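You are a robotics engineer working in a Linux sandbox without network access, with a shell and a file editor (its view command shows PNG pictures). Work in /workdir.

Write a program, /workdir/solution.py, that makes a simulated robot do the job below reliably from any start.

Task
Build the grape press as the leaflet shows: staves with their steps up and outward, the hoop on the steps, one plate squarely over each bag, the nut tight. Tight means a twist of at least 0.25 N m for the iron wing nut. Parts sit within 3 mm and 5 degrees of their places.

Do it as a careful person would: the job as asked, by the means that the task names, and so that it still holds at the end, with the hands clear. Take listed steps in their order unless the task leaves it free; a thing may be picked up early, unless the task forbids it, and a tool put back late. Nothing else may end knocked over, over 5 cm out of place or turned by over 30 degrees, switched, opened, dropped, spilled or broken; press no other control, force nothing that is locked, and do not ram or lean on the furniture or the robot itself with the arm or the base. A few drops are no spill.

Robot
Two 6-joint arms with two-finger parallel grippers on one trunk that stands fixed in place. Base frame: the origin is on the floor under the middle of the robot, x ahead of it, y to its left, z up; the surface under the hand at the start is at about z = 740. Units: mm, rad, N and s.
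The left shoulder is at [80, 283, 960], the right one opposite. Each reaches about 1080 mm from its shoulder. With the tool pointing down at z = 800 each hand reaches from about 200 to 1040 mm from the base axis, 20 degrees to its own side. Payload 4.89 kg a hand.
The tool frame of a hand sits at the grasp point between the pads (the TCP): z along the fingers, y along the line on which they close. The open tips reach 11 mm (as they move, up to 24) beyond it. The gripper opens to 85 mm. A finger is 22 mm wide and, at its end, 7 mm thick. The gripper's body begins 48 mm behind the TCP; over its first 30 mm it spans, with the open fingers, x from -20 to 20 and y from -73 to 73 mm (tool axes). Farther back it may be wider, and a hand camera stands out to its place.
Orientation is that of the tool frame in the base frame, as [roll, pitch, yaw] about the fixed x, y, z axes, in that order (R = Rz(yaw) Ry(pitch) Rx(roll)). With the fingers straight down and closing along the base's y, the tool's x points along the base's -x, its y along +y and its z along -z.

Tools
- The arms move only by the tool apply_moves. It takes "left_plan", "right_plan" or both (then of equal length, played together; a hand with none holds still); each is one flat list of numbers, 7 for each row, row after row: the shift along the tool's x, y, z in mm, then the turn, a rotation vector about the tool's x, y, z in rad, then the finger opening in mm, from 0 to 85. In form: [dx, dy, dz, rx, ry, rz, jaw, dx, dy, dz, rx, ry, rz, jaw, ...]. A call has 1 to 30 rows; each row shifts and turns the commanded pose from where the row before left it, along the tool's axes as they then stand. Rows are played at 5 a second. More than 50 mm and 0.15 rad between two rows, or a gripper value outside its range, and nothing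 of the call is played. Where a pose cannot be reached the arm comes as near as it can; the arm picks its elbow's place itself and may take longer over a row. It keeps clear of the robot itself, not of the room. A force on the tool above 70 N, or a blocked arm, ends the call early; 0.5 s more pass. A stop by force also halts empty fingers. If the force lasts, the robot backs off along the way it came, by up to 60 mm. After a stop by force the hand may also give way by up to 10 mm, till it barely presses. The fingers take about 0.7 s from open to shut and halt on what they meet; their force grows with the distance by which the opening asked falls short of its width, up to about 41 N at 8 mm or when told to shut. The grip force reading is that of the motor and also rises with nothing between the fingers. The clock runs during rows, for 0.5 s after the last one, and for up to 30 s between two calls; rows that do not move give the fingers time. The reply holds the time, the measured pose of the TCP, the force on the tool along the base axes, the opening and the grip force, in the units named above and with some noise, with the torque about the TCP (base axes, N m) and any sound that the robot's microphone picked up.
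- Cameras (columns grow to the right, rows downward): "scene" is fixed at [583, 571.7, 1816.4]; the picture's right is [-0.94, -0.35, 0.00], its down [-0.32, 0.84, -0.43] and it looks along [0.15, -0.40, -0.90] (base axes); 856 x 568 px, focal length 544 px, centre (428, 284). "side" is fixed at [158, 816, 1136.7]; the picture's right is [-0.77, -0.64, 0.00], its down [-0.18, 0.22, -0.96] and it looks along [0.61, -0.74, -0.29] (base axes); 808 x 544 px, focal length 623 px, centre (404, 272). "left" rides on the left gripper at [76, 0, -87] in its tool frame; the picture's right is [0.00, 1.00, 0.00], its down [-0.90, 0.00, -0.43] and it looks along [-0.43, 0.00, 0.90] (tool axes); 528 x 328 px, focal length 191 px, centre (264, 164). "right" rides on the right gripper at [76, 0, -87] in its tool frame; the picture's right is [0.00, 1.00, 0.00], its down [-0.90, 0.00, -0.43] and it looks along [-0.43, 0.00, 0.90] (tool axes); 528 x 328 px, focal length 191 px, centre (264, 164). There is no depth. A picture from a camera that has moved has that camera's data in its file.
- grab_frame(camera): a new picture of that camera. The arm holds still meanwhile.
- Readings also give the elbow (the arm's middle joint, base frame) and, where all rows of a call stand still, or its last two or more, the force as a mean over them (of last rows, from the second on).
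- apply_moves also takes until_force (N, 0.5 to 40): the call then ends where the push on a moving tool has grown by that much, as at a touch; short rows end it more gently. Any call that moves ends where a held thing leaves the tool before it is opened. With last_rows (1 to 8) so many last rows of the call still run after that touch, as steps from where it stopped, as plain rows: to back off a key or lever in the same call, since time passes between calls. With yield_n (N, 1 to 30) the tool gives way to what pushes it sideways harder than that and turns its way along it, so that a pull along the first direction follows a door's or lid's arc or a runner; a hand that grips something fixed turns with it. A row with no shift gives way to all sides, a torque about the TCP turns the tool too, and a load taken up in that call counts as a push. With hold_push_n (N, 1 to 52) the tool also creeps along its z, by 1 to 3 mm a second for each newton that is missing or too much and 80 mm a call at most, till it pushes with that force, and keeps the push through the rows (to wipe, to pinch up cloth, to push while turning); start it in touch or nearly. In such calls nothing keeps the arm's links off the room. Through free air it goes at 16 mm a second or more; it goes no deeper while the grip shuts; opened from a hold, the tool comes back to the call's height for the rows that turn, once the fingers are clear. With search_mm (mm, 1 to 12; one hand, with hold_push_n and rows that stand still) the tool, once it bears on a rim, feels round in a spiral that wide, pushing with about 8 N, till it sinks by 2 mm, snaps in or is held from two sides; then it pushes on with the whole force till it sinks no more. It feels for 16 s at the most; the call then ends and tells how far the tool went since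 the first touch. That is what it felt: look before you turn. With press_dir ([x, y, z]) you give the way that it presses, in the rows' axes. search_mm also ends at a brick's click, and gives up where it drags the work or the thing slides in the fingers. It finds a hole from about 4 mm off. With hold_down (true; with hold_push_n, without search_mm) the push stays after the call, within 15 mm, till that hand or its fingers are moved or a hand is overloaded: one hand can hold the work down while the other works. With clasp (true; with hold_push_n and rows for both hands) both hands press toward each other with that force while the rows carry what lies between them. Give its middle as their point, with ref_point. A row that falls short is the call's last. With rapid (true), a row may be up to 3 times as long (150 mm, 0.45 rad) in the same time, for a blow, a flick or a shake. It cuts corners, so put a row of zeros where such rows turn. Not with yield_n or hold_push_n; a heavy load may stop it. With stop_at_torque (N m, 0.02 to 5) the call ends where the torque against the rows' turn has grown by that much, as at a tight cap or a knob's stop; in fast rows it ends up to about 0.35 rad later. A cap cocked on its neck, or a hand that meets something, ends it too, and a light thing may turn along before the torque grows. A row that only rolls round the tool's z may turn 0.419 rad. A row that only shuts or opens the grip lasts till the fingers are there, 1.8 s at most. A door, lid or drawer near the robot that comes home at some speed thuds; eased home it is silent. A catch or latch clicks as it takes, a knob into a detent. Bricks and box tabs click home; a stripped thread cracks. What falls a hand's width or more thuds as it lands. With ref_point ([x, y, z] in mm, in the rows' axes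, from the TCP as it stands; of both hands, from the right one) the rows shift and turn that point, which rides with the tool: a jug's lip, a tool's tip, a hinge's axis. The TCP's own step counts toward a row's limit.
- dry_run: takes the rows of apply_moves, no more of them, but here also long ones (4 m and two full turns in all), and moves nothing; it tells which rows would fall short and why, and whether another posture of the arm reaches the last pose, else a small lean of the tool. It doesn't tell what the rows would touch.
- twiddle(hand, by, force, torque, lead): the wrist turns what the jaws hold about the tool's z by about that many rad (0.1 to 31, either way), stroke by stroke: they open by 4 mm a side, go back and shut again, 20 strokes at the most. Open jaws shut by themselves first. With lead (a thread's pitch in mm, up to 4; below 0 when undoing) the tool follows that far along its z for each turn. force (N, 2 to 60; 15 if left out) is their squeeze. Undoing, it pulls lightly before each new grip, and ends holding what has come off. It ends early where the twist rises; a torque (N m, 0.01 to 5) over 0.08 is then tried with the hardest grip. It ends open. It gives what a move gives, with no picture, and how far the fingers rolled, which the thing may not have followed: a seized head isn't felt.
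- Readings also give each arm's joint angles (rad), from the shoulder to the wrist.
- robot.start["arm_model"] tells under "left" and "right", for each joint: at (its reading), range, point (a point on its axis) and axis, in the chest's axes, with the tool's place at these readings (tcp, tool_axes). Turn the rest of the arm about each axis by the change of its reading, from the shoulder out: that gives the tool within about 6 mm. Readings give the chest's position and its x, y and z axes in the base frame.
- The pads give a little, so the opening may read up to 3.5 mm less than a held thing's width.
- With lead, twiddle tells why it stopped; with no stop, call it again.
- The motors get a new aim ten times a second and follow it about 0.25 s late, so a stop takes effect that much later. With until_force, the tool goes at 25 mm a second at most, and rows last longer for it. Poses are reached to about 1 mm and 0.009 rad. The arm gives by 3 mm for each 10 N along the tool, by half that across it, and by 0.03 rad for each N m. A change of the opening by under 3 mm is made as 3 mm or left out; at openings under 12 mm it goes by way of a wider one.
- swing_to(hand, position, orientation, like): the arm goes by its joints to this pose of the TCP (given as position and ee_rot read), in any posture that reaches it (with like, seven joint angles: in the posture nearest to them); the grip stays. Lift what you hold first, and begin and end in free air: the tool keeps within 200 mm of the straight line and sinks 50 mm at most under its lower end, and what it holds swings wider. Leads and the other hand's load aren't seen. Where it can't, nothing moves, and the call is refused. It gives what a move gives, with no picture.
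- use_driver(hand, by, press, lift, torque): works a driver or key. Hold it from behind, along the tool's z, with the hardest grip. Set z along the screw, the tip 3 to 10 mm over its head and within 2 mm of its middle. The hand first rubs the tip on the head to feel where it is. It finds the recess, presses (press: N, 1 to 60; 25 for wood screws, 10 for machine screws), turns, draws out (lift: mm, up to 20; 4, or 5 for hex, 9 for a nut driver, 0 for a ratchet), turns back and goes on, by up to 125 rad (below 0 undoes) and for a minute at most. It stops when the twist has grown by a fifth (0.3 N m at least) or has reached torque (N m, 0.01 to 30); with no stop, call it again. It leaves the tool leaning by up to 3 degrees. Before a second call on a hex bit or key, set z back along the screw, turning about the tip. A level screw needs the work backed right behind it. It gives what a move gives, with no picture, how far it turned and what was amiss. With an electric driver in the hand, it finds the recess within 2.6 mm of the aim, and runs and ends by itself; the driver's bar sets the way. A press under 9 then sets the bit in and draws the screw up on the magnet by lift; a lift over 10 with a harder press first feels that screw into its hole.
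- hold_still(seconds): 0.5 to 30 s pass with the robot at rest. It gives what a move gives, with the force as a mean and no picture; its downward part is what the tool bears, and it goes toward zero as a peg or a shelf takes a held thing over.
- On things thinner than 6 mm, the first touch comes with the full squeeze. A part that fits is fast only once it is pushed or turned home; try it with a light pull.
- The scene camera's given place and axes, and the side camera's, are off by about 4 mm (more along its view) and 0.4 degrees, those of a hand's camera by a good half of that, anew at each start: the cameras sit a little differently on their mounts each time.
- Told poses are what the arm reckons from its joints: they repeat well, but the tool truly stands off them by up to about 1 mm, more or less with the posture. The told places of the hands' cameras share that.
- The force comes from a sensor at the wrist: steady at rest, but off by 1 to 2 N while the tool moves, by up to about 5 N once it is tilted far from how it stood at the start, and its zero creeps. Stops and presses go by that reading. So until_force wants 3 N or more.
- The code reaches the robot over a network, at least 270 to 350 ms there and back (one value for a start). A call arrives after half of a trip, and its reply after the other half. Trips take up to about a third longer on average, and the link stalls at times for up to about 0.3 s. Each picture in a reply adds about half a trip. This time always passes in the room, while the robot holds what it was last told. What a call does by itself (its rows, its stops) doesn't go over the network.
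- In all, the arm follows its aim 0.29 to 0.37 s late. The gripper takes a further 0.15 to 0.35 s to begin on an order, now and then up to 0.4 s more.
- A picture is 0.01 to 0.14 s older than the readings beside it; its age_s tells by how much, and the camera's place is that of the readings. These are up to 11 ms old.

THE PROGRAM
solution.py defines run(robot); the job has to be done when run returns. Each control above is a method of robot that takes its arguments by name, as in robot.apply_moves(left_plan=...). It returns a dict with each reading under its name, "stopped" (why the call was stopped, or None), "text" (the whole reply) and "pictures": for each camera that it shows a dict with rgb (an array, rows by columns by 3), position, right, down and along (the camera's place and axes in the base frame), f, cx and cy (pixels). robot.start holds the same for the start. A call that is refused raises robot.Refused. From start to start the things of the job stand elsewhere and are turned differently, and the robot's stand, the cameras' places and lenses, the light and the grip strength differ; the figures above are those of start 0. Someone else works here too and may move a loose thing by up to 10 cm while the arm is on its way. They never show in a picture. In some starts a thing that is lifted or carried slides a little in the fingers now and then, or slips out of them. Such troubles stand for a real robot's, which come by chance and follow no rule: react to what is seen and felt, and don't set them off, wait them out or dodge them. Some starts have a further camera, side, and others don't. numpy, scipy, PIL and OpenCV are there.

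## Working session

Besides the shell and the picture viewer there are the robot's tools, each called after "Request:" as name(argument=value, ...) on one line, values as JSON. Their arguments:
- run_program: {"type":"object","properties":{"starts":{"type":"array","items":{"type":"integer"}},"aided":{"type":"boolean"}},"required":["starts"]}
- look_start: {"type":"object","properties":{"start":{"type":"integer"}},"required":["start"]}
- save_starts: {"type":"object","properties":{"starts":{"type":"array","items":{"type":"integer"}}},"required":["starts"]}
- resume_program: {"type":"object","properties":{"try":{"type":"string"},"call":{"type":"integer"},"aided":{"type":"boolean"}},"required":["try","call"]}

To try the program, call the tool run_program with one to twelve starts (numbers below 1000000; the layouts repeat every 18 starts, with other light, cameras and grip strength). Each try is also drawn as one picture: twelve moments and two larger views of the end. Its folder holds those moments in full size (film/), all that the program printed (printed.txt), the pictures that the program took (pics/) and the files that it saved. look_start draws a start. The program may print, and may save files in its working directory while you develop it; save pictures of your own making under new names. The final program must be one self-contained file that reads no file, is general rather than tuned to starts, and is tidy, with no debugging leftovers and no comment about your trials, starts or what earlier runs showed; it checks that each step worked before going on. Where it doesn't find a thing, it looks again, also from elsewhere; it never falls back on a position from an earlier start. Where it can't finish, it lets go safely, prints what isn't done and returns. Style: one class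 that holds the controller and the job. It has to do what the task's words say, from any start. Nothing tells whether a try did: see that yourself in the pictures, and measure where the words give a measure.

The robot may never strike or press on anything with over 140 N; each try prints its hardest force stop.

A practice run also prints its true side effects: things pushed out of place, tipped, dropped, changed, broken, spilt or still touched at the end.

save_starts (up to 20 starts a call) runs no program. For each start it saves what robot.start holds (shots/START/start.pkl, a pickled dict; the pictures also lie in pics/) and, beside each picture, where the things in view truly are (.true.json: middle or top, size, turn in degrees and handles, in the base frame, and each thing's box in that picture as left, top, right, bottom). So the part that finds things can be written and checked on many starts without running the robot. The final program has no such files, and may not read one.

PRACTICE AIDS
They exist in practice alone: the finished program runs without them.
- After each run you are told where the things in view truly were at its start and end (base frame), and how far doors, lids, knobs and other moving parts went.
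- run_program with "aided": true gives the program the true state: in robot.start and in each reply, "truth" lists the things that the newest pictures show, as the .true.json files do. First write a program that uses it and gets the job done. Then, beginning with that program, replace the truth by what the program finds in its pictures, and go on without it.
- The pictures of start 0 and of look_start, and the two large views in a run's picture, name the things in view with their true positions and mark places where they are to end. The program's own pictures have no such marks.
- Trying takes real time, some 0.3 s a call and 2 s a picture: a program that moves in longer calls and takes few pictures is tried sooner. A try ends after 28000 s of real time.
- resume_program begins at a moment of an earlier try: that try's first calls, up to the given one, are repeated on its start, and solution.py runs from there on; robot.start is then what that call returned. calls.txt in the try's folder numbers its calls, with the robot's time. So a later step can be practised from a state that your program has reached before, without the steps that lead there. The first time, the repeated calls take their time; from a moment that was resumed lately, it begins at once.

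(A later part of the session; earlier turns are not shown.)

```bash
cd /workdir && cat src/b_vision.py
```

```text
# ---------------------------------------------------------------- pictures

# How many pixels away an edge is looked for, round by round of a fit.
WIDE, NEAR, FINE = (9, 6, 4, 2.5, 1.5, 1.5), (6, 4, 2.5, 1.5, 1.5), (2.5, 1.5, 1.5)


def ramp(value, low, high):
    return np.clip((value - low) / (high - low), 0, 1)


def colour_maps(rgb):
    """For each colour of the scene, how much each pixel has it, from 0 to 1."""
    logs = np.log(cv2.GaussianBlur(rgb.astype(np.float32), (0, 0), 0.7) + 8)
    red, blue = logs[..., 0] - logs[..., 1], logs[..., 2] - logs[..., 1]
    light, hue, chroma = logs.mean(axis=2), np.degrees(np.arctan2(blue, red)), np.hypot(red, blue)

    def hues(low, high):
        return ramp(hue, low - 6, low + 6) * ramp(hue, high + 6, high - 6)

    dip = cv2.morphologyEx(light, cv2.MORPH_BLACKHAT, np.ones((9, 9)))
    iron = np.maximum(ramp(light, 4.45, 4.1), ramp(dip, 0.15, 0.45)) * ramp(red, 0.32, 0.14)
    return {
        "table": ramp(red, -0.1, -0.22) * ramp(np.abs(blue), 0.3, 0.2) * (1 - iron),
        "red": hues(-16, 14) * ramp(chroma, 0.3, 0.5),
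        "wood": hues(-88, -42) * ramp(chroma, 0.14, 0.28),
        "bar": hues(-46, -16) * ramp(chroma, 0.2, 0.35) * ramp(light, 4.9, 4.6),
        "purple": hues(12, 100) * ramp(chroma, 0.04, 0.14),
        "iron": iron * ramp(blue, 0.5, 0.3),
        "white": ramp(light, 4.7, 5.0) * ramp(chroma, 0.2, 0.12),
        "blue": hues(110, 150) * ramp(chroma, 0.4, 0.6),
    }


def make_view(picture):
    pose = frame(picture["position"])
    axes = np.column_stack([picture["right"], picture["down"], picture["along"]])
    pose[:3, :3] = Rotation.from_matrix(axes).as_matrix()
    rgb = np.asarray(picture["rgb"])
    return Record(pose=pose, told=pose, focal=picture["f"], hand=None, maps=colour_maps(rgb),
                  centre=np.array([picture["cx"], picture["cy"]]) - 0.5,
                  image=cv2.GaussianBlur(rgb.astype(np.float32), (0, 0), 0.5),
                  free=np.pad(np.ones(np.array(rgb.shape[:2]) - 4, np.float32), 2))


def project(view, points, camera=None):
    camera = view.pose if camera is None else camera
    seen = (points - camera[:3, 3]) @ camera[:3, :3]
    return view.centre + view.focal * seen[..., :2] / np.maximum(seen[..., 2:], 1)


def sample(image, pixels):
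    """The image's values at a list or a grid of pixel positions; 0 outside of it."""
    grid = np.clip(pixels, -9, 9999).astype(np.float32).reshape(len(pixels), -1, 2)
    return cv2.remap(image, grid, None, cv2.INTER_LINEAR).reshape(pixels.shape[:-1]
                                                                  + image.shape[2:])


def mask_out(view, mask, solids, margin):
    """Clears the pixels of the mask that these solids cover."""
    for solid in solids:
        if ((solid - view.pose[:3, 3]) @ view.pose[:3, 2]).min() > 5:
            pixels = np.clip(project(view, solid), -9999, 9999).round().astype(np.int32)
            cv2.fillConvexPoly(mask, cv2.convexHull(pixels), 0)
            cv2.polylines(mask, [cv2.convexHull(pixels)], True, 0, 2 * margin + 1)


def unexplained(view, things):
    """The view without the pixels that known things account for."""
    rest = Record(**vars(view))
    rest.free = view.free.copy()
    for thing in things:
        mask_out(view, rest.free, [apply(thing.pose, solid) for solid in thing.shape.solids], 1)
    return rest


def in_sight(eye, points, things):
    """Which points are hidden from the eye by none of the things."""
    seen = np.ones(len(points), bool)
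    for thing in things:
        rays = points - eye
        middle = apply(thing.pose, thing.shape.middle) - eye
        share = np.clip(rays @ middle / (rays * rays).sum(axis=1), 0, 1)
        near = seen & (norm(rays * share[:, None] - middle, axis=1) < thing.shape.radius)
        if near.any():
            back = inv(thing.pose)
            seen[near] = ~hides(thing.shape, apply(back, points[near]), apply(back, eye))
    return seen


def match_edges(view, thing, others, reach):
    """Pairs the thing's visible edge points with the picture's edges within reach pixels."""
    edges, pose = thing.shape.edges, thing.pose
    eye = apply(inv(pose), view.pose[:3, 3])
    rays = (eye - edges.points) / norm(eye - edges.points, axis=1, keepdims=True)
    first, second = (edges.first * rays).sum(axis=1), (edges.second * rays).sum(axis=1)
    outline = (first * second < 0) & ~edges.nook
    inner = np.where(edges.nook, np.maximum(first, second) > 0.1,
                     edges.sharp & (np.minimum(first, second) > 0.05))
    chosen = np.flatnonzero(outline | inner)
    nudged = edges.points + 0.15 * edges.out
    if len(chosen):
        chosen = chosen[sample(view.free, project(view, apply(pose, nudged[chosen]))) > 0.99]
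    chosen = chosen[in_sight(view.pose[:3, 3], apply(pose, nudged[chosen]), [thing] + others)]
    outline = outline[chosen]
    outline[outline] = ~hides(thing.shape, (nudged - 300 * rays)[chosen[outline]], eye)
    if reach > 3:
        chosen, outline = chosen[outline], outline[outline]
    if len(chosen) < 4:
        return None
    points = edges.points[chosen]
    pixels = project(view, apply(pose, points))
    along = project(view, apply(pose, points + edges.tangents[chosen])) - pixels
    length = norm(along, axis=1)
    along /= length[:, None] + 1e-9
    normals = along[:, ::-1] * (-1, 1)
    outward = project(view, apply(pose, points + edges.out[chosen])) - pixels
    normals *= np.where((outward * normals).sum(axis=1) < 0, -1, 1)[:, None]

    steps = np.arange(-reach - 1, reach + 1.01, 0.5)
    grid = pixels[:, None] + steps[:, None] * normals[:, None]
    profile = sum(sample(view.image, grid + side * along[:, None]) for side in (-0.8, 0, 0.8)) / 3
    slope = norm(profile[:, 2:] - profile[:, :-2], axis=2)
    before, here, after = slope[:, :-2], slope[:, 1:-1], slope[:, 2:]
    grid, steps = grid[:, 2:-2], steps[2:-2]
    own = np.minimum(sum(view.maps[colour] for colour in set(thing.shape.colours)), 1)
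    inside, outside = (sample(np.dstack([own, view.maps["table"]]), grid + side * normals[:, None]).T
                       for side in (-1.5, 2))
    border = np.maximum(inside[0] * (1 - 0.7 * outside[0]), 0.4 * (1 - inside[1]) * outside[1])
    fitting = np.where(outline[:, None], 0.03 + border.T, 1)
    score = (here * fitting * (here >= before) * (here > after) * np.exp(-(steps / reach) ** 2)
             * (sample(view.free, grid) > 0.99))
    best = np.arange(len(points)), score.argmax(axis=1)
    bend = np.minimum(before[best] - 2 * here[best] + after[best], -1e-6)
    offsets = steps[best[1]] + 0.5 * np.clip(0.5 * (before[best] - after[best]) / bend, -1, 1)
    strength = ramp(here[best], 3, 18) * (score[best] > 0) * ramp(fitting[best], 0.03, 0.25)
    cover = np.minimum(1, length * 2)
    return Record(view=view, thing=thing, points=points, normals=normals, cover=cover,
                  targets=pixels + offsets[:, None] * normals, weights=strength * np.sqrt(cover),
                  outline=outline, hit=(np.abs(offsets) < 1) & (strength > 0.2))


def misfit(match, pose, camera=None):
    pixels = project(match.view, apply(pose, match.points), camera)
    return ((pixels - match.targets) * match.normals).sum(axis=1) * match.weights


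def robust_solve(residuals, values, scale):
    """Values, expected to be about 1 at most, that bring most residuals within the scale."""
    here, unit = residuals(values), np.eye(len(values))
    slopes = np.column_stack([residuals(values + 0.01 * way) - here for way in unit]) / 0.01
    change = np.zeros(len(values))
    for _ in range(8):
        weighted = slopes.T / (1 + ((here + slopes @ change) / scale) ** 2)
        change = -np.linalg.solve(weighted @ slopes + unit, weighted @ here + values)
    return values + change


def fit_pose(views, group, others, play, axes=None, reaches=WIDE):
    """Moves a rigid group of things onto their edges in the views, and rates the fit.

    play says how far they may be off, as shifts and turns of the frame axes. The rating
    holds the share of the outline and of all edges that the pictures confirm.
    """
    if axes is None:
        axes = frame(apply(group[0].pose, group[0].shape.middle))
    play = np.array(play, float)
    loose = np.flatnonzero(play)
    starts = {id(thing): inv(axes) @ thing.pose for thing in group}

    def moved(values):
        change = np.zeros(6)
        change[loose] = values * play[loose]
        return axes @ frame(change[:3], change[3:])

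    def residuals(values):
        pose = moved(values)
        return np.concatenate([misfit(m, pose @ starts[id(m.thing)]) for m in matches])

    values = np.zeros(len(loose))
    for reach in reaches:
        matches = [match_edges(view, thing, others + [t for t in group if t is not thing], reach)
                   for view in views for thing in group]
        matches = [match for match in matches if match]
        if not matches:
            return Record(share=0.0, merit=0.0, seen=0.0)
        if len(loose):
            values = robust_solve(residuals, values, reach / 3.5)
        for thing in group:
            thing.pose = moved(values) @ starts[id(thing)]
    cover, outline, hit = (np.concatenate([getattr(match, name) for match in matches])
                           for name in ("cover", "outline", "hit"))
    return Record(share=cover @ (hit & outline) / (cover @ outline + 15),
                  merit=cover @ hit / (cover.sum() + 15), seen=cover @ outline)


def best_fit(views, group, others, tries, axes=None, doubt=lambda: 0):
    """Fits the group in several tries of (first move, play, reaches, bonus); keeps the best.

    doubt tells how much to take off the rating of the poses that a try comes to.
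    """
    before, fits = [thing.pose for thing in group], []
    for move, play, reaches, bonus in tries:
        for thing, pose in zip(group, before):
            thing.pose = move @ pose
        fit, penalty = fit_pose(views, group, others, play, axes, reaches), doubt()
        fits.append(Record(share=fit.share - penalty, merit=fit.merit + bonus - penalty,
                           seen=fit.seen,  #D
                           poses=[thing.pose for thing in group]))
    best = max(fits, key=lambda fit: fit.merit)
    for thing, pose in zip(group, best.poses):
        thing.pose = pose
    best.fits = fits  #D
    return best


def search(views, shape, rest, heights, low, high, yaws, count=1, cell=3.0):
    """The likeliest poses of a shape lying as in rest, as (score, pose), best first.

    Level cuts through the shape must show its colour from all sides, and their
    surroundings must not.
    """
    xs, ys = (np.arange(a, b, cell) for a, b in zip(low, high))
    half = int(norm(apply(rest, shape.cloud)[:, :2], axis=1).max() / cell) + 6
    span = np.arange(-half, half + 1) * cell
    layers = []
    for height in heights:
        cut = depths(shape, apply(inv(rest), box(span, span, [height])))
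        colour = shape.colours[np.bincount(cut.argmin(axis=1)[cut.min(axis=1) < 0]).argmax()]
        inside = (cut.min(axis=1) < 1).reshape(len(span), -1).astype(np.uint8)
        away = cv2.distanceTransform(1 - inside, cv2.DIST_L2, 3) * cell
        around = (away > 4) & (away < 14)
        kernel = (inside / inside.sum() - around / around.sum()).astype(np.float32)
        points = box(xs, ys, [TABLE + height]).reshape(len(xs), len(ys), 3)
        votes, weights = 0, 0.3
        for view in views:
            pixels = project(view, points)
            weight = (sample(view.free, pixels) * view.focal
                      / norm(points - view.pose[:3, 3], axis=2))
            votes = votes + weight * sample(view.maps[colour] - view.maps["table"], pixels)
            weights = weights + weight
        layers.append((np.maximum(votes / weights, -0.2).astype(np.float32), kernel))
    scores = np.zeros((len(yaws), len(xs), len(ys)), np.float32)
    for (index, yaw), (evidence, kernel) in itertools.product(enumerate(yaws), layers):
        spin = cv2.getRotationMatrix2D((half, half), np.degrees(yaw), 1)
        scores[index] += cv2.filter2D(evidence, -1, cv2.warpAffine(kernel, spin, kernel.shape),
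                                      borderType=cv2.BORDER_CONSTANT) / len(layers)
    best, turns, found = scores.max(axis=0), scores.argmax(axis=0), []
    for _ in range(count):
        i, j = np.unravel_index(best.argmax(), best.shape)
        pose = frame((xs[i], ys[j], TABLE), (0, 0, yaws[turns[i, j]]))
        found.append((float(best[i, j]), pose @ rest))
        best[np.hypot(*np.meshgrid(xs - xs[i], ys - ys[j], indexing="ij"))
             < min(shape.radius, 150)] = -1
    return found


def surprise(view, colours, things):
    """How deep the known things lie in each pixel, and how much it speaks for another thing
    of these colours: it counts against it where they are missing, and not at all where a
    known thing has them.
    """
    depth = np.full((len(colours) + 1, view.free.size), 1e4, np.float32)
    for thing in things:
        points = apply(thing.pose, thing.shape.cloud)
        away = ((points - view.pose[:3, 3]) @ view.pose[:3, 2]).astype(np.float32)
        x, y = project(view, points).round().astype(int).T
        shown = (away > 5) & (x >= 0) & (y >= 0) & (y < len(view.free)) & (x < len(view.free.T))
        pixels, away = (y * len(view.free.T) + x)[shown], away[shown]
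        np.minimum.at(depth[-1], pixels, away)
        if thing.kind == "rack" and len(pixels):
            # A stave that lies on a rack is darker than it.
            green = view.image[..., 1].ravel()[pixels]
            away = np.where(green > 0.82 * np.percentile(green, 85), away, 1e4)
        for layer, colour in zip(depth, colours):
            if colour in thing.shape.colours or thing.kind == "leaflet":
                np.minimum.at(layer, pixels, away)
    *coloured, front = (cv2.erode(layer.reshape(view.free.shape), np.ones((size, size)))
                        for layer, size in zip(depth, [5] * len(colours) + [3]))
    present = np.minimum(sum(view.maps[colour] for colour in colours), 1)
    news = sum(view.maps[colour] * (layer > np.minimum(front + 15, 9e3))
               for colour, layer in zip(colours, coloured))
    return front, np.minimum(news, 1) + present - 1


def hunt(views, shape, things, low, high, cell, ground, count=14):
    """The likeliest poses of a shape that lies anyhow in a box, as (score, pose), best first.

    ground gives the height of what there is to lie on under any points.
    """
    ticks = [np.arange(a, b, cell, np.float32) for a, b in zip(low, high)]
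    grid = np.stack(np.meshgrid(*ticks, indexing="ij"), axis=-1)
    points = grid.reshape(len(grid), -1, 3)
    votes, weights = np.zeros(points.shape[:2], np.float32), 0.7
    for view in views:
        front, news = surprise(view, sorted(set(shape.colours)), things)
        away = (points - view.pose[:3, 3]) @ view.pose[:3, 2]
        front, news, free = sample(np.dstack([front, news, view.free]), project(view, points)).T
        weight = free.T * (away < front.T + 4) * np.minimum(1, 2 * view.focal / np.abs(away))
        votes, weights = votes + weight * news.T, weights + weight
    volume = np.pad((votes / weights).reshape(grid.shape[:3]), 1, constant_values=-1)

    def cells(places):
        index = ((places - np.float32(low)) / cell + 1.5).astype(np.int32)
        return tuple(np.clip(index[..., i], 0, volume.shape[i] - 1) for i in range(3))

    for thing in things:
        volume[cells(apply(thing.pose, thing.shape.cloud))] = -0.5
    chance = np.random.default_rng(0)
    odds = np.maximum(volume[1:-1, 1:-1, 1:-1] - 0.15, 1e-3).astype(float) ** 3
    over = np.pad(grid[..., 2] - ground(grid[:, :, :1]), 1, "edge")
    odds = (odds * (over[1:-1, 1:-1, 1:-1] < 2 * shape.radius)).ravel()
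    cloud = chance.permutation(shape.cloud - shape.middle).astype(np.float32)
    total = 60000
    lying = Rotation.create_group("O")[chance.integers(24, size=total)]
    turns = (Rotation.from_rotvec(chance.normal(size=(total, 3)) * chance.random((total, 1)) ** 2)
             * Rotation.from_euler("z", chance.uniform(-PI, PI, (total, 1))) * lying)
    middles = (grid.reshape(-1, 3)[chance.choice(len(odds), total, p=odds / odds.sum())]
               - turns.apply(cloud[chance.integers(len(cloud), size=total)]))

    def merit(turns, middles, size):
        spread = cloud[:size] @ turns.as_matrix().transpose(0, 2, 1).astype(np.float32)
        index = cells(spread + middles[:, None].astype(np.float32))
        return volume[index].mean(axis=1) - 0.3 * ramp(over[index].min(axis=1), 4, 24)

    for keep, size, step in ((3000, 40, 7), (1200, 100, 4), (500, 250, 2.5), (300, 400, 1.2)):
        scores = merit(turns, middles, size)
        best = np.argsort(-scores)[:keep]
        quats, middles, scores = turns[best].as_quat(), middles[best], scores[best]
        for _ in range(25):
            nudge = chance.normal(size=(2, keep, 3)) * chance.random((2, keep, 1)) * step
            turns = Rotation.from_rotvec(nudge[0] * 2 / shape.radius) * Rotation.from_quat(quats)
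            tried = merit(turns, middles + nudge[1], size)
            better = tried > scores
            quats[better], scores[better] = turns[better].as_quat(), tried[better]
            middles[better] += nudge[1][better]
        turns = Rotation.from_quat(quats)
    found = []
    for index in np.argsort(-scores):
        pose = frame(middles[index], turns[int(index)].as_rotvec()) @ frame(-shape.middle)
        if len(found) < count and all(
                (depths(shape, apply(inv(other) @ pose, shape.cloud[::29])).min(axis=1) > 3).mean()
                > 0.03 for _, other in found):
            found.append((float(scores[index]), pose))
    return found


def calibrate(views, things):
    """Finds how a camera sits off its told place, from views of a fixed group of things."""
    play = np.array([3, 3, 3, 0.006, 0.006, 0.006, 20, 20, 0.2])
    starts = [thing.pose for thing in things]

    def unpacked(values):
        values = values * play
        shift = starts[0] @ frame((*values[6:8], 0), (0, 0, values[8])) @ inv(starts[0])
        return frame(values[:3], values[3:6]), shift

    def residuals(values):
        error, shift = unpacked(values)
        return np.concatenate([misfit(match, shift @ start, match.view.told @ error)
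                               for match, start in matches])

    values = np.zeros(9)
    for reach in (10, 6, 3.5, 2, 1.5, 1.5):
        matches = [(match_edges(view, thing, [t for t in things if t is not thing], reach), start)
                   for view in views for thing, start in zip(things, starts)]
        matches = [(match, start) for match, start in matches if match]
        values = robust_solve(residuals, values, reach / 3.5)
        error, shift = unpacked(values)
        for view in views:
            view.pose = view.told @ error
        for thing, start in zip(things, starts):
            thing.pose = shift @ start
    return error
```

```bash
cd /workdir && cat src/c_arm.py src/d_grips.py
```

```text
# ---------------------------------------------------------------- arms and paths

DOWN = frame(turn=(0, PI, 0))
SHOULDER = {hand: np.array([60.0, 420.0 * SIDE[hand], 960.0]) for hand in HANDS}
UPPER_ARM, FOREARM, WRIST_ASIDE, WRIST_AHEAD, HAND_LENGTH = 425.0, 392.0, 134.0, 100.0, 242.0
SPIN_LIMIT = 2.98
MAP_LOW, MAP_SIZE = (330, -760), (1000, 1520)
MARGINS = np.array([0, 2, 4, 7, 12, 20, 32])
BALL = thinned(lathe([(np.sin(a), np.cos(a)) for a in np.linspace(0, PI, 7)], circle(12)), 0.3)


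def joints_for(hand, tools):
    """Heading, shoulder, elbow, pitch, roll and spin for tool poses, and which are in reach."""
    tools = np.array(tools)
    x, y, z = (tools[:, :3, 3] - HAND_LENGTH * tools[:, :3, 2] - SHOULDER[hand]).T
    out = np.maximum(np.hypot(x, y), 2 * WRIST_ASIDE)
    heading = np.arctan2(y, x) + SIDE[hand] * np.arcsin(WRIST_ASIDE / out)
    turn = (Rotation.from_euler("z", -heading[:, None])
            * Rotation.from_matrix((tools @ DOWN)[:, :3, :3]))
    pitch, roll, spin = turn.as_euler("YXZ").T
    ahead = np.sqrt(out ** 2 - WRIST_ASIDE ** 2) - WRIST_AHEAD * np.cos(pitch)
    up = z + WRIST_AHEAD * np.sin(pitch)
    cosine = (ahead ** 2 + up ** 2 - UPPER_ARM ** 2 - FOREARM ** 2) / (2 * UPPER_ARM * FOREARM)
    elbow = np.arccos(np.clip(cosine, -1, 1))
    shoulder = np.arctan2(ahead, up) - np.arctan2(FOREARM * np.sin(elbow),
                                                  UPPER_ARM + FOREARM * np.cos(elbow))
    fine = ((elbow > 0.17) & (elbow < 2.45) & (out > 2.5 * WRIST_ASIDE) & (pitch > -1.35)
            & (pitch < 0.85) & (np.abs(roll) < 1.15) & (np.abs(spin) < SPIN_LIMIT + 0.02))
    return np.column_stack([heading, shoulder, elbow, pitch, roll, spin]), fine


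def postures(hand, joints):
    """The tool poses at these joint angles, and the middles of balls that fill the arm."""
    heading, shoulder, elbow, pitch = joints.T[:4, :, None]
    up = np.array([0, 0, 1])
    ahead = np.cos(heading) * (1, 0, 0) + np.sin(heading) * (0, 1, 0)
    bend = SHOULDER[hand] + UPPER_ARM * (np.sin(shoulder) * ahead + np.cos(shoulder) * up)
    first = bend + FOREARM * (np.sin(shoulder + elbow) * ahead + np.cos(shoulder + elbow) * up)
    second = first + WRIST_ASIDE * SIDE[hand] * np.cross(ahead, up)
    third = second + WRIST_AHEAD * (np.cos(pitch) * ahead - np.sin(pitch) * up)
    tools = np.tile(np.eye(4), (len(joints), 1, 1))
    turn = Rotation.from_euler("z", heading) * Rotation.from_euler("YXZ", joints[:, 3:])
    tools[:, :3, :3] = turn.as_matrix() @ DOWN[:3, :3]
    tools[:, :3, 3] = third + HAND_LENGTH * tools[:, :3, 2]
    links = [(bend, first, 7), (first, second, 3), (second, third, 3),
             (third, third + 70 * tools[:, :3, 2], 2)]
    return tools, np.stack([a + (b - a) * share for a, b, count in links
                            for share in np.linspace(0, 1, count)], axis=1)


def map_cells(points):
    x, y = (np.clip(points[..., i] - MAP_LOW[i], 0, MAP_SIZE[i] - 1).astype(np.int32) for i in (0, 1))
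    return x * MAP_SIZE[1] + y


def relief(things):
    """Maps of how high one must be to keep each of the margins from the things and the table."""
    heights = np.full(MAP_SIZE, TABLE, np.float32)
    for thing in things:
        points = apply(thing.pose, thing.shape.cloud).astype(np.float32)
        np.maximum.at(heights.reshape(-1), map_cells(points), points[:, 2])
    layers = []
    for margin, step in zip(MARGINS[1:], np.diff(MARGINS)):
        span = np.arange(-step, step + 1)
        heights = cv2.dilate(heights, np.uint8(np.hypot(*np.meshgrid(span, span)) < step + 0.3))
        layers.append(heights.ravel() + np.float32(0.9 * margin - 1))
    return np.array(layers)


def placed(poses, cloud):
    """The cloud of points at each of the poses."""
    poses = poses.astype(np.float32)
    return cloud.astype(np.float32) @ poses[:, :3, :3].transpose(0, 2, 1) + poses[:, None, :3, 3]


def room(layers, clouds):
    """For each cloud of points, the widest margin that it keeps."""
    cells, heights = map_cells(clouds), clouds[..., 2]
    near = np.nonzero(heights <= layers[-1][cells])
    kept = np.full(len(clouds), len(layers))
    np.minimum.at(kept, near[0], (heights[near] > layers[:, cells[near]]).sum(axis=0))
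    return MARGINS[kept]


def arm_room(hand, joints, layers, cloud):
    """The margin that the arm and the cloud that rides on its tool keep at each posture."""
    tools, balls = postures(hand, joints)
    arm = (balls[:, 3:, None] + 60 * BALL).reshape(len(tools), -1, 3)
    return np.minimum(room(layers, placed(tools, cloud)), room(layers, arm))


def tool_room(hand, tools, layers, cloud):
    """The same for tool poses; it is -1 where they are out of reach."""
    joints, fine = joints_for(hand, tools)
    margins = np.full(len(joints), -1)
    if fine.any():
        margins[fine] = arm_room(hand, joints[fine], layers, cloud)
    return margins


def stride(first, second):
    """About how far the hand's points travel between two postures."""
    return norm((first - second) * (800, 700, 400, 300, 250, 110), axis=-1)


def route(hand, start, goal, layers, cloud, risk):
    """The cheapest clear way between two tool poses, or None.

    It is a list of legs, each with its postures and their margins. Narrow places cost
    extra, and so does what risk says of the tool poses.
    """
    poses = [start, goal]
    for end in (start, goal):
        home = (SHOULDER[hand] - end[:3, 3]) * (1, 1, 0)
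        home /= norm(home)
        shifts = [home * back + (0, 0, up) for back, up in
                  ((0, 30), (0, 60), (0, 100), (0, 140), (0, 200), (40, 0), (40, 100), (90, 40),
                   (90, 150), (160, 120), (160, 240))]
        shifts += [np.array([45 * np.cos(a), 45 * np.sin(a), 15]) for a in circle(8)]
        poses += [frame(shift) @ end for shift in shifts + [-70 * end[:3, 2], -140 * end[:3, 2]]]
    nodes, fine = joints_for(hand, poses)
    margins = arm_room(hand, nodes, layers, cloud)
    least = min(4, *margins[:2])
    nodes = np.vstack([nodes[:2], nodes[2:][(fine & (margins >= max(least, 4)))[2:]]])
    costs, legs = 1.35 * stride(nodes[:, None], nodes) + 50, {}
    for _ in range(400):
        total, came = dijkstra(costs, indices=0, return_predecessors=True)
        if total[1] > 1e5:
            break
        way = [1]
        while way[0]:
            way.insert(0, came[way[0]])
        pairs = list(zip(way, way[1:]))
        if all(pair in legs for pair in pairs):
            return [legs[pair] for pair in pairs]
        for a, b in set(pairs) - set(legs):
            length = stride(nodes[a], nodes[b])
            joints = np.linspace(nodes[a], nodes[b], int(length / 14) + 3)
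            margins = arm_room(hand, joints, layers, cloud)
            away = np.minimum(stride(joints, nodes[0]), stride(joints, nodes[1]))
            needed = np.where(away < 25, least, np.where(away < 220, max(least, 2), 12))
            dear = 3 * ramp(margins, 32, 2) ** 2 + risk(postures(hand, joints)[0])
            costs[a, b] = length * (1 + dear.mean()) + 50 + 1e6 * (margins < needed).any()
            legs[a, b] = Record(joints=joints, margins=margins)
    return None


def paced(hand, leg, speed):
    """Tool poses along a leg, a row apart: slow at its ends and in narrow places."""
    tools = postures(hand, leg.joints)[0]
    steps = np.array([gap(a, b) for a, b in zip(tools, tools[1:])])
    way = np.append(0, np.cumsum(np.maximum(steps[:, 0], steps[:, 1] * 320) + 1e-6))
    limits = np.clip(leg.margins * 2.0, 10, speed)
    limits[[0, -1]] = 5
    marks = [0.0]
    while marks[-1] < way[-1]:
        pace = np.sqrt(limits ** 2 + 16 * np.abs(way - marks[-1])).min()
        marks.append(marks[-1] + min(pace, speed))
    marks = np.array(marks[1:]) * way[-1] / marks[-1]
    joints = np.column_stack([np.interp(marks, way, column) for column in leg.joints.T])
    return list(postures(hand, joints)[0])


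# ---------------------------------------------------------------- parts and their grips

BACK_OFF, LIFT, SPARE, HOOP_BITE = 50.0, 32.0, 6, 10.0
# The hoop slides down its last bit by itself, as the inner finger stays over the staves.
HOOP_SLIDE = STAVE_TOP + 1.5 - (STEP + 16 - HOOP_BITE)
# How many there are, where to cut them for the search, the yaws to try, the merit that a find
# needs, and how much lower a part may hang when it has slid in the fingers.
PARTS = {
    "leaflet": Record(count=1, cuts=(4,), yaws=np.arange(-0.7, 0.71, 0.035), merit=0.95),
    "jug": Record(count=1, cuts=(40, 120), yaws=(0,), merit=0.7),
    "rack": Record(count=2, cuts=(19,), yaws=circle(120)[:60], merit=1.2),
    "block": Record(count=1, cuts=(10, 24), yaws=(0,), merit=1.0, sag=12),
    "plate": Record(count=2, cuts=(11, 35), yaws=circle(48), merit=1.1, sag=14),
    "bag": Record(count=2, cuts=(8, 42), yaws=circle(48), merit=1.27, sag=12),
    "hoop": Record(count=1, cuts=(3, 13), yaws=circle(72)[:36], merit=1.0, sag=40),
    "nut": Record(count=1, cuts=(10, 20), yaws=circle(48)[:24], merit=1.08, sag=12),
    "stave": Record(count=0, sag=12),
}
ORDER = ("bag", "stave", "hoop", "plate", "block", "nut")
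NUT_LOOSE, NUT_TIGHT, PITCH, TWIST = 171.0, FLOOR + BAG_TOP + PLATE_TOP + BLOCK_TOP, 2.0, 0.5


def make_thing(kind, pose):
    return Record(kind=kind, shape=model(kind), pose=pose, home=pose, rack=None, place=None,
                  lost=False, astray=False, views=[])


def middle_of(thing):
    return apply(thing.pose, thing.shape.middle)


def tilt_of(pose):
    return np.arccos(np.clip(pose[2, 2], -1, 1))


def grounded(shape, pose):
    """The pose, raised or lowered till the shape touches the table."""
    return lifted(pose, TABLE - apply(pose, shape.cloud)[:, 2].min())


@lru_cache(None)
def broad_faces(kind):
    """The normals of the faces on which a part may lie."""
    hull = ConvexHull(np.vstack(model(kind).solids))
    a, b, c = hull.points[hull.simplices].transpose(1, 0, 2)
    normals, areas = hull.equations[:, :3], norm(np.cross(b - a, c - a), axis=1) / 2
    return thinned(normals[(normals @ normals.T > 0.999) @ areas > 200], 0.15)


def lying_poses(thing, pose):
    """The poses near the given one in which a part lies flat on the table or on a rack."""
    middle, found = frame(apply(pose, thing.shape.middle)), []
    height = pose[2, 3] - grounded(thing.shape, pose)[2, 3]
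    for x, y, z in broad_faces(thing.kind) @ pose[:3, :3].T:
        if z < -0.35 and height < RACK_TOP + 8:
            turn = np.array([-y, x, 0]) * np.arccos(min(-z, 1)) / (np.hypot(x, y) + 1e-9)
            flat = grounded(thing.shape, about(middle, turn=turn) @ pose)
            found.append(lifted(flat, RACK_TOP * (height > 14)))
    return found


def pointing_down(position, yaw=0.0):
    return frame(position) @ yawed(yaw) @ DOWN


def pinches(width, opening, choices):
    """A family of grips of one width.

    A choice is the point under the finger tips, the yaw of the hand, its lean about
    the line on which the fingers close, and a cost.
    """
    poses = [pointing_down(np.add(point, (0, 0, 11 * abs(np.sin(lean)))), yaw)
             @ frame(turn=(0, lean, 0)) @ frame((0, 0, -finger_tip(width)))
             for point, yaw, lean, _ in choices]
    return Record(width=width, opening=opening, poses=np.array(poses),
                  costs=np.array([choice[3] for choice in choices]))


@lru_cache(None)
def grips(kind):
    """The families of grips for a kind of part, in the part's frame."""
    across, along, leans = (PI / 2, -PI / 2), (0, PI), np.radians(np.arange(-48, 49, 12))
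    every = itertools.product
    if kind == "stave":
        return [pinches(8, 17, [((-3, 0, STEP + 2), yaw, lean, 3 * lean ** 2)
                                for yaw, lean in every(across, leans)]),
                pinches(28, 37, [((0, 0, 72), yaw, lean, 2 + 2 * lean ** 2)
                                 for yaw, lean in every(along, leans)])]
    if kind == "bag":
        return [pinches(43, 52, [((39.7, aside, 17), yaw, lean,
                                  (lean - 0.2) ** 2 + (aside / 14) ** 2 + np.sin(yaw) * lean * aside / 10)
                                 for yaw, lean, aside in every(across, leans, range(-24, 25, 4))])]
    if kind == "hoop":
        # Across wall and lug: held by the lug's sides alone, the hoop turns down in a weak grip.
        return [pinches(27, 36, [((0, 92.4 * end, 16 - HOOP_BITE), yaw, lean, 30 * lean ** 2)
                                 for end, yaw, lean in every((1, -1), along, leans[3:-3])])]
    if kind == "plate":
        return [pinches(16, 22, [((34.2, aside, height), yaw, lean,
                                  2 * lean ** 2 + (aside / 30) ** 2 + (height - 16) / 10)
                                 for yaw, lean, aside, height
                                 in every(across, leans, range(-27, 28, 9), (16, 26.5))])]
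    if kind == "block":
        return [pinches(39, 49, [((0, 0, 13.5), yaw, lean, 3 * lean ** 2)
                                 for yaw, lean in every(circle(12), leans)])]
    return [pinches(32, 42, [((0, 0, 3), yaw, lean, 3 * lean ** 2)
                             for yaw, lean in every(across, leans)])]


def wraps(shape, width, line, points, yaws=(0,)):
    """A family of grips from all round; the fingers close along the line through the points."""
    closing = {"x": yawed(PI / 2), "y": np.eye(4), "z": frame(turn=(PI / 2, 0, 0))}[line]
    tip, cloud = finger_tip(width), thinned(shape.cloud, 4)
    contacts = np.array([yawed(yaw) @ frame(point) @ closing @ yawed(flip)
                         for yaw, point, flip in itertools.product(yaws, points, (0, PI))])
    depth, angle = np.array(list(itertools.product((-2.5, 1, 5, 10), circle(24)))).T
    ways = np.array([frame(turn=(0, a, 0)) @ frame((0, 0, d - tip)) for d, a in zip(depth, angle)])
    poses = (contacts[:, None] @ ways).reshape(-1, 4, 4)
    costs = (2 + norm(contacts[:, :3, 3] - shape.middle, axis=1)[:, None] / 40 - depth / 8).ravel()
    x, y, z = placed(inv(poses), cloud).T
    x, y = np.abs(x), np.abs(y)
    clear = ~((z < tip + 2) & (x < 13) & (y > width / 2 + 2) & (y < width / 2 + 28)
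              | (z < tip - 38) & (x < 22) & (y < 75) | (z < -78)).any(axis=0)
    return Record(width=width, opening=min(width + 9, 85), poses=poses[clear], costs=costs[clear])


@lru_cache(None)
def spare_grips(kind):
    """Grips for a part that lies where its usual ones can't take it."""
    length = box([0], [0], range(12, 73, 12))
    choices = {
        "stave": [(28, "y", length), (14, "x", length)],
        "bag": [(43, "x", box([39.7], (-12, 0, 12), (14, 25, 36))),
                (50, "z", box([38], (-25, 0, 25), [25]))],
        "hoop": [(5, "x", [(0, 95.5, 8)], (0, PI)), (3, "x", [(80.9, 0, 8)], circle(24)), (16, "z", [(80.9, 0, 8)], circle(12))],
        "plate": [(79, "y", [(34.2, 0, 26)]), (16, "x", box([34.2], (-25, 0, 25), [27])),
                  (13, "z", [*box([13], (-50, -20, 20, 50), [6.7]), (55, 0, 6.7)]),
                  (37, "z", box([34.2], (-25, 0, 25), [18.7]))],
        "block": [(39, "x", [(0, 0, 19)], circle(12)[:6]), (12, "z", [(37, 0, 6)], circle(12))],
        "nut": [(32, "x", [(0, 0, 11)], (-0.5, 0, 0.5)), (7, "x", [(0, 33, 18)], (0, PI)),
                (22, "z", [(0, 0, 11)])],
    }
    return [wraps(model(kind), *choice) for choice in choices[kind]]


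def places(kind):
    """Where the parts of a kind go, in the press's frame; each place lists its equal poses."""
    plate_rest = FLOOR + BAG_TOP
    if kind == "stave":
        angles = sorted(circle(12) - 11 * PI / 12, key=abs)
        return [[yawed(angle) @ frame((SOCKET_RADIUS, 0, FLOOR))] for angle in angles]
    if kind in ("bag", "plate"):
        return [[frame((0, 0, FLOOR if kind == "bag" else plate_rest), (0, 0, yaw))]
                for yaw in (0, PI)]
    height, yaws = {"hoop": (FLOOR + STEP, (0, PI)), "block": (plate_rest + PLATE_TOP, circle(12)),
                    "nut": (NUT_LOOSE, circle(12))}[kind]
    return [[frame((0, 0, height), (0, 0, yaw)) for yaw in yaws]]


def sits_at(thing, goal, tolerance):
    """Whether a part is that near to a place; a part on the spindle may have any yaw."""
    off = middle_of(thing) - apply(goal, thing.shape.middle)
    angle = tilt_of(thing.pose) if thing.kind in ("block", "nut") else gap(thing.pose, goal)[1]
    if norm(off) < 20: print("off place", thing.kind, off, round(np.degrees(angle), 1))  #D
    return norm(off * (1, 1, 0.6)) < tolerance and angle < 0.028 * tolerance


def hover(thing, layers):
    """How far a thing hangs over what is beneath it."""
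    points = apply(thing.pose, thing.shape.cloud)
    return (points[:, 2] - layers[0][map_cells(points)]).min()


def overlaps(thing, others):
    """Whether a thing reaches into one of the others; a rack's slots take a little of it."""
    points = apply(thing.pose, thing.shape.cloud[::7])
    return any((depths(other.shape, apply(inv(other.pose), points)).min(axis=1) < -2).mean()
               > (0.2 if other.kind == "rack" else 0.03) for other in others)


def headroom(thing, pose, layers, least=LIFT):
    """How high over a pose the part has to be to hang free, even if it slides."""
    points = apply(pose, thing.shape.cloud)
    depth = (layers[1][map_cells(points)] - points[:, 2]).max()
    return max(depth + PARTS[thing.kind].sag + 4, least)


def grip_costs(hand, family, pose, rise, layers, spare=0):
    """Adds to the grips' costs that of working at a part's pose and up to rise over it."""
    cloud, costs = gripper(min(family.opening + spare, 85)).cloud, family.costs
    tools = pose @ family.poses
    stations = [tools, lifted(tools, rise), tools @ frame((0, 0, -BACK_OFF)),
                lifted(tools, rise / 2), tools @ frame((0, 0, -BACK_OFF / 2))]
    for station in stations[:3]:
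        joints, fine = joints_for(hand, station)
        costs = costs + np.where(fine, 0.3 * ramp(joints[:, 2], 0.45, 0.17), np.inf)
    least = np.full(len(costs), MARGINS[-1])
    for station in stations:
        left = np.isfinite(costs) & (least > 0)
        if left.any():
            least[left] = np.minimum(least[left], tool_room(hand, station[left], layers, cloud))
    return costs + np.where(least > 0, 2 / np.maximum(least, 1), np.inf)


def takings(families, thing, pose, layers):
    """The grips that can take a part at the pose, as a family for each hand and width."""
    found, rise = [], headroom(thing, pose, layers)
    for hand, family in itertools.product(HANDS, families):
        costs = grip_costs(hand, family, pose, rise, layers, SPARE)
        fine = np.isfinite(costs)
        if fine.any():
            found.append(Record(hand=hand, width=family.width, opening=family.opening,
                                poses=family.poses[fine], costs=costs[fine]))
    return found


def transfer(families, thing, start, goals, layers):
    """The cheapest move with one of these grips from a pose to one of the goals, or None."""
    best = None
    for family, goal in itertools.product(families, goals):
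        hand, rise = family.hand, headroom(thing, goal, layers)
        costs = grip_costs(hand, family, goal, rise, layers)
        if not np.isfinite(costs).any():
            continue
        spins = [joints_for(hand, pose @ family.poses)[0][:, 5] for pose in (start, goal)]
        costs += 0.05 * np.abs(spins[0] - spins[1]) + 0.3 * (SIDE[hand] * (start - goal)[1, 3] < 0)
        if not best or costs.min() < best.cost:
            best = Record(hand=hand, width=family.width, opening=family.opening, thing=thing,
                          goal=goal, rise=rise, grip=family.poses[costs.argmin()],
                          cost=costs.min(), final=False)
    return best
```

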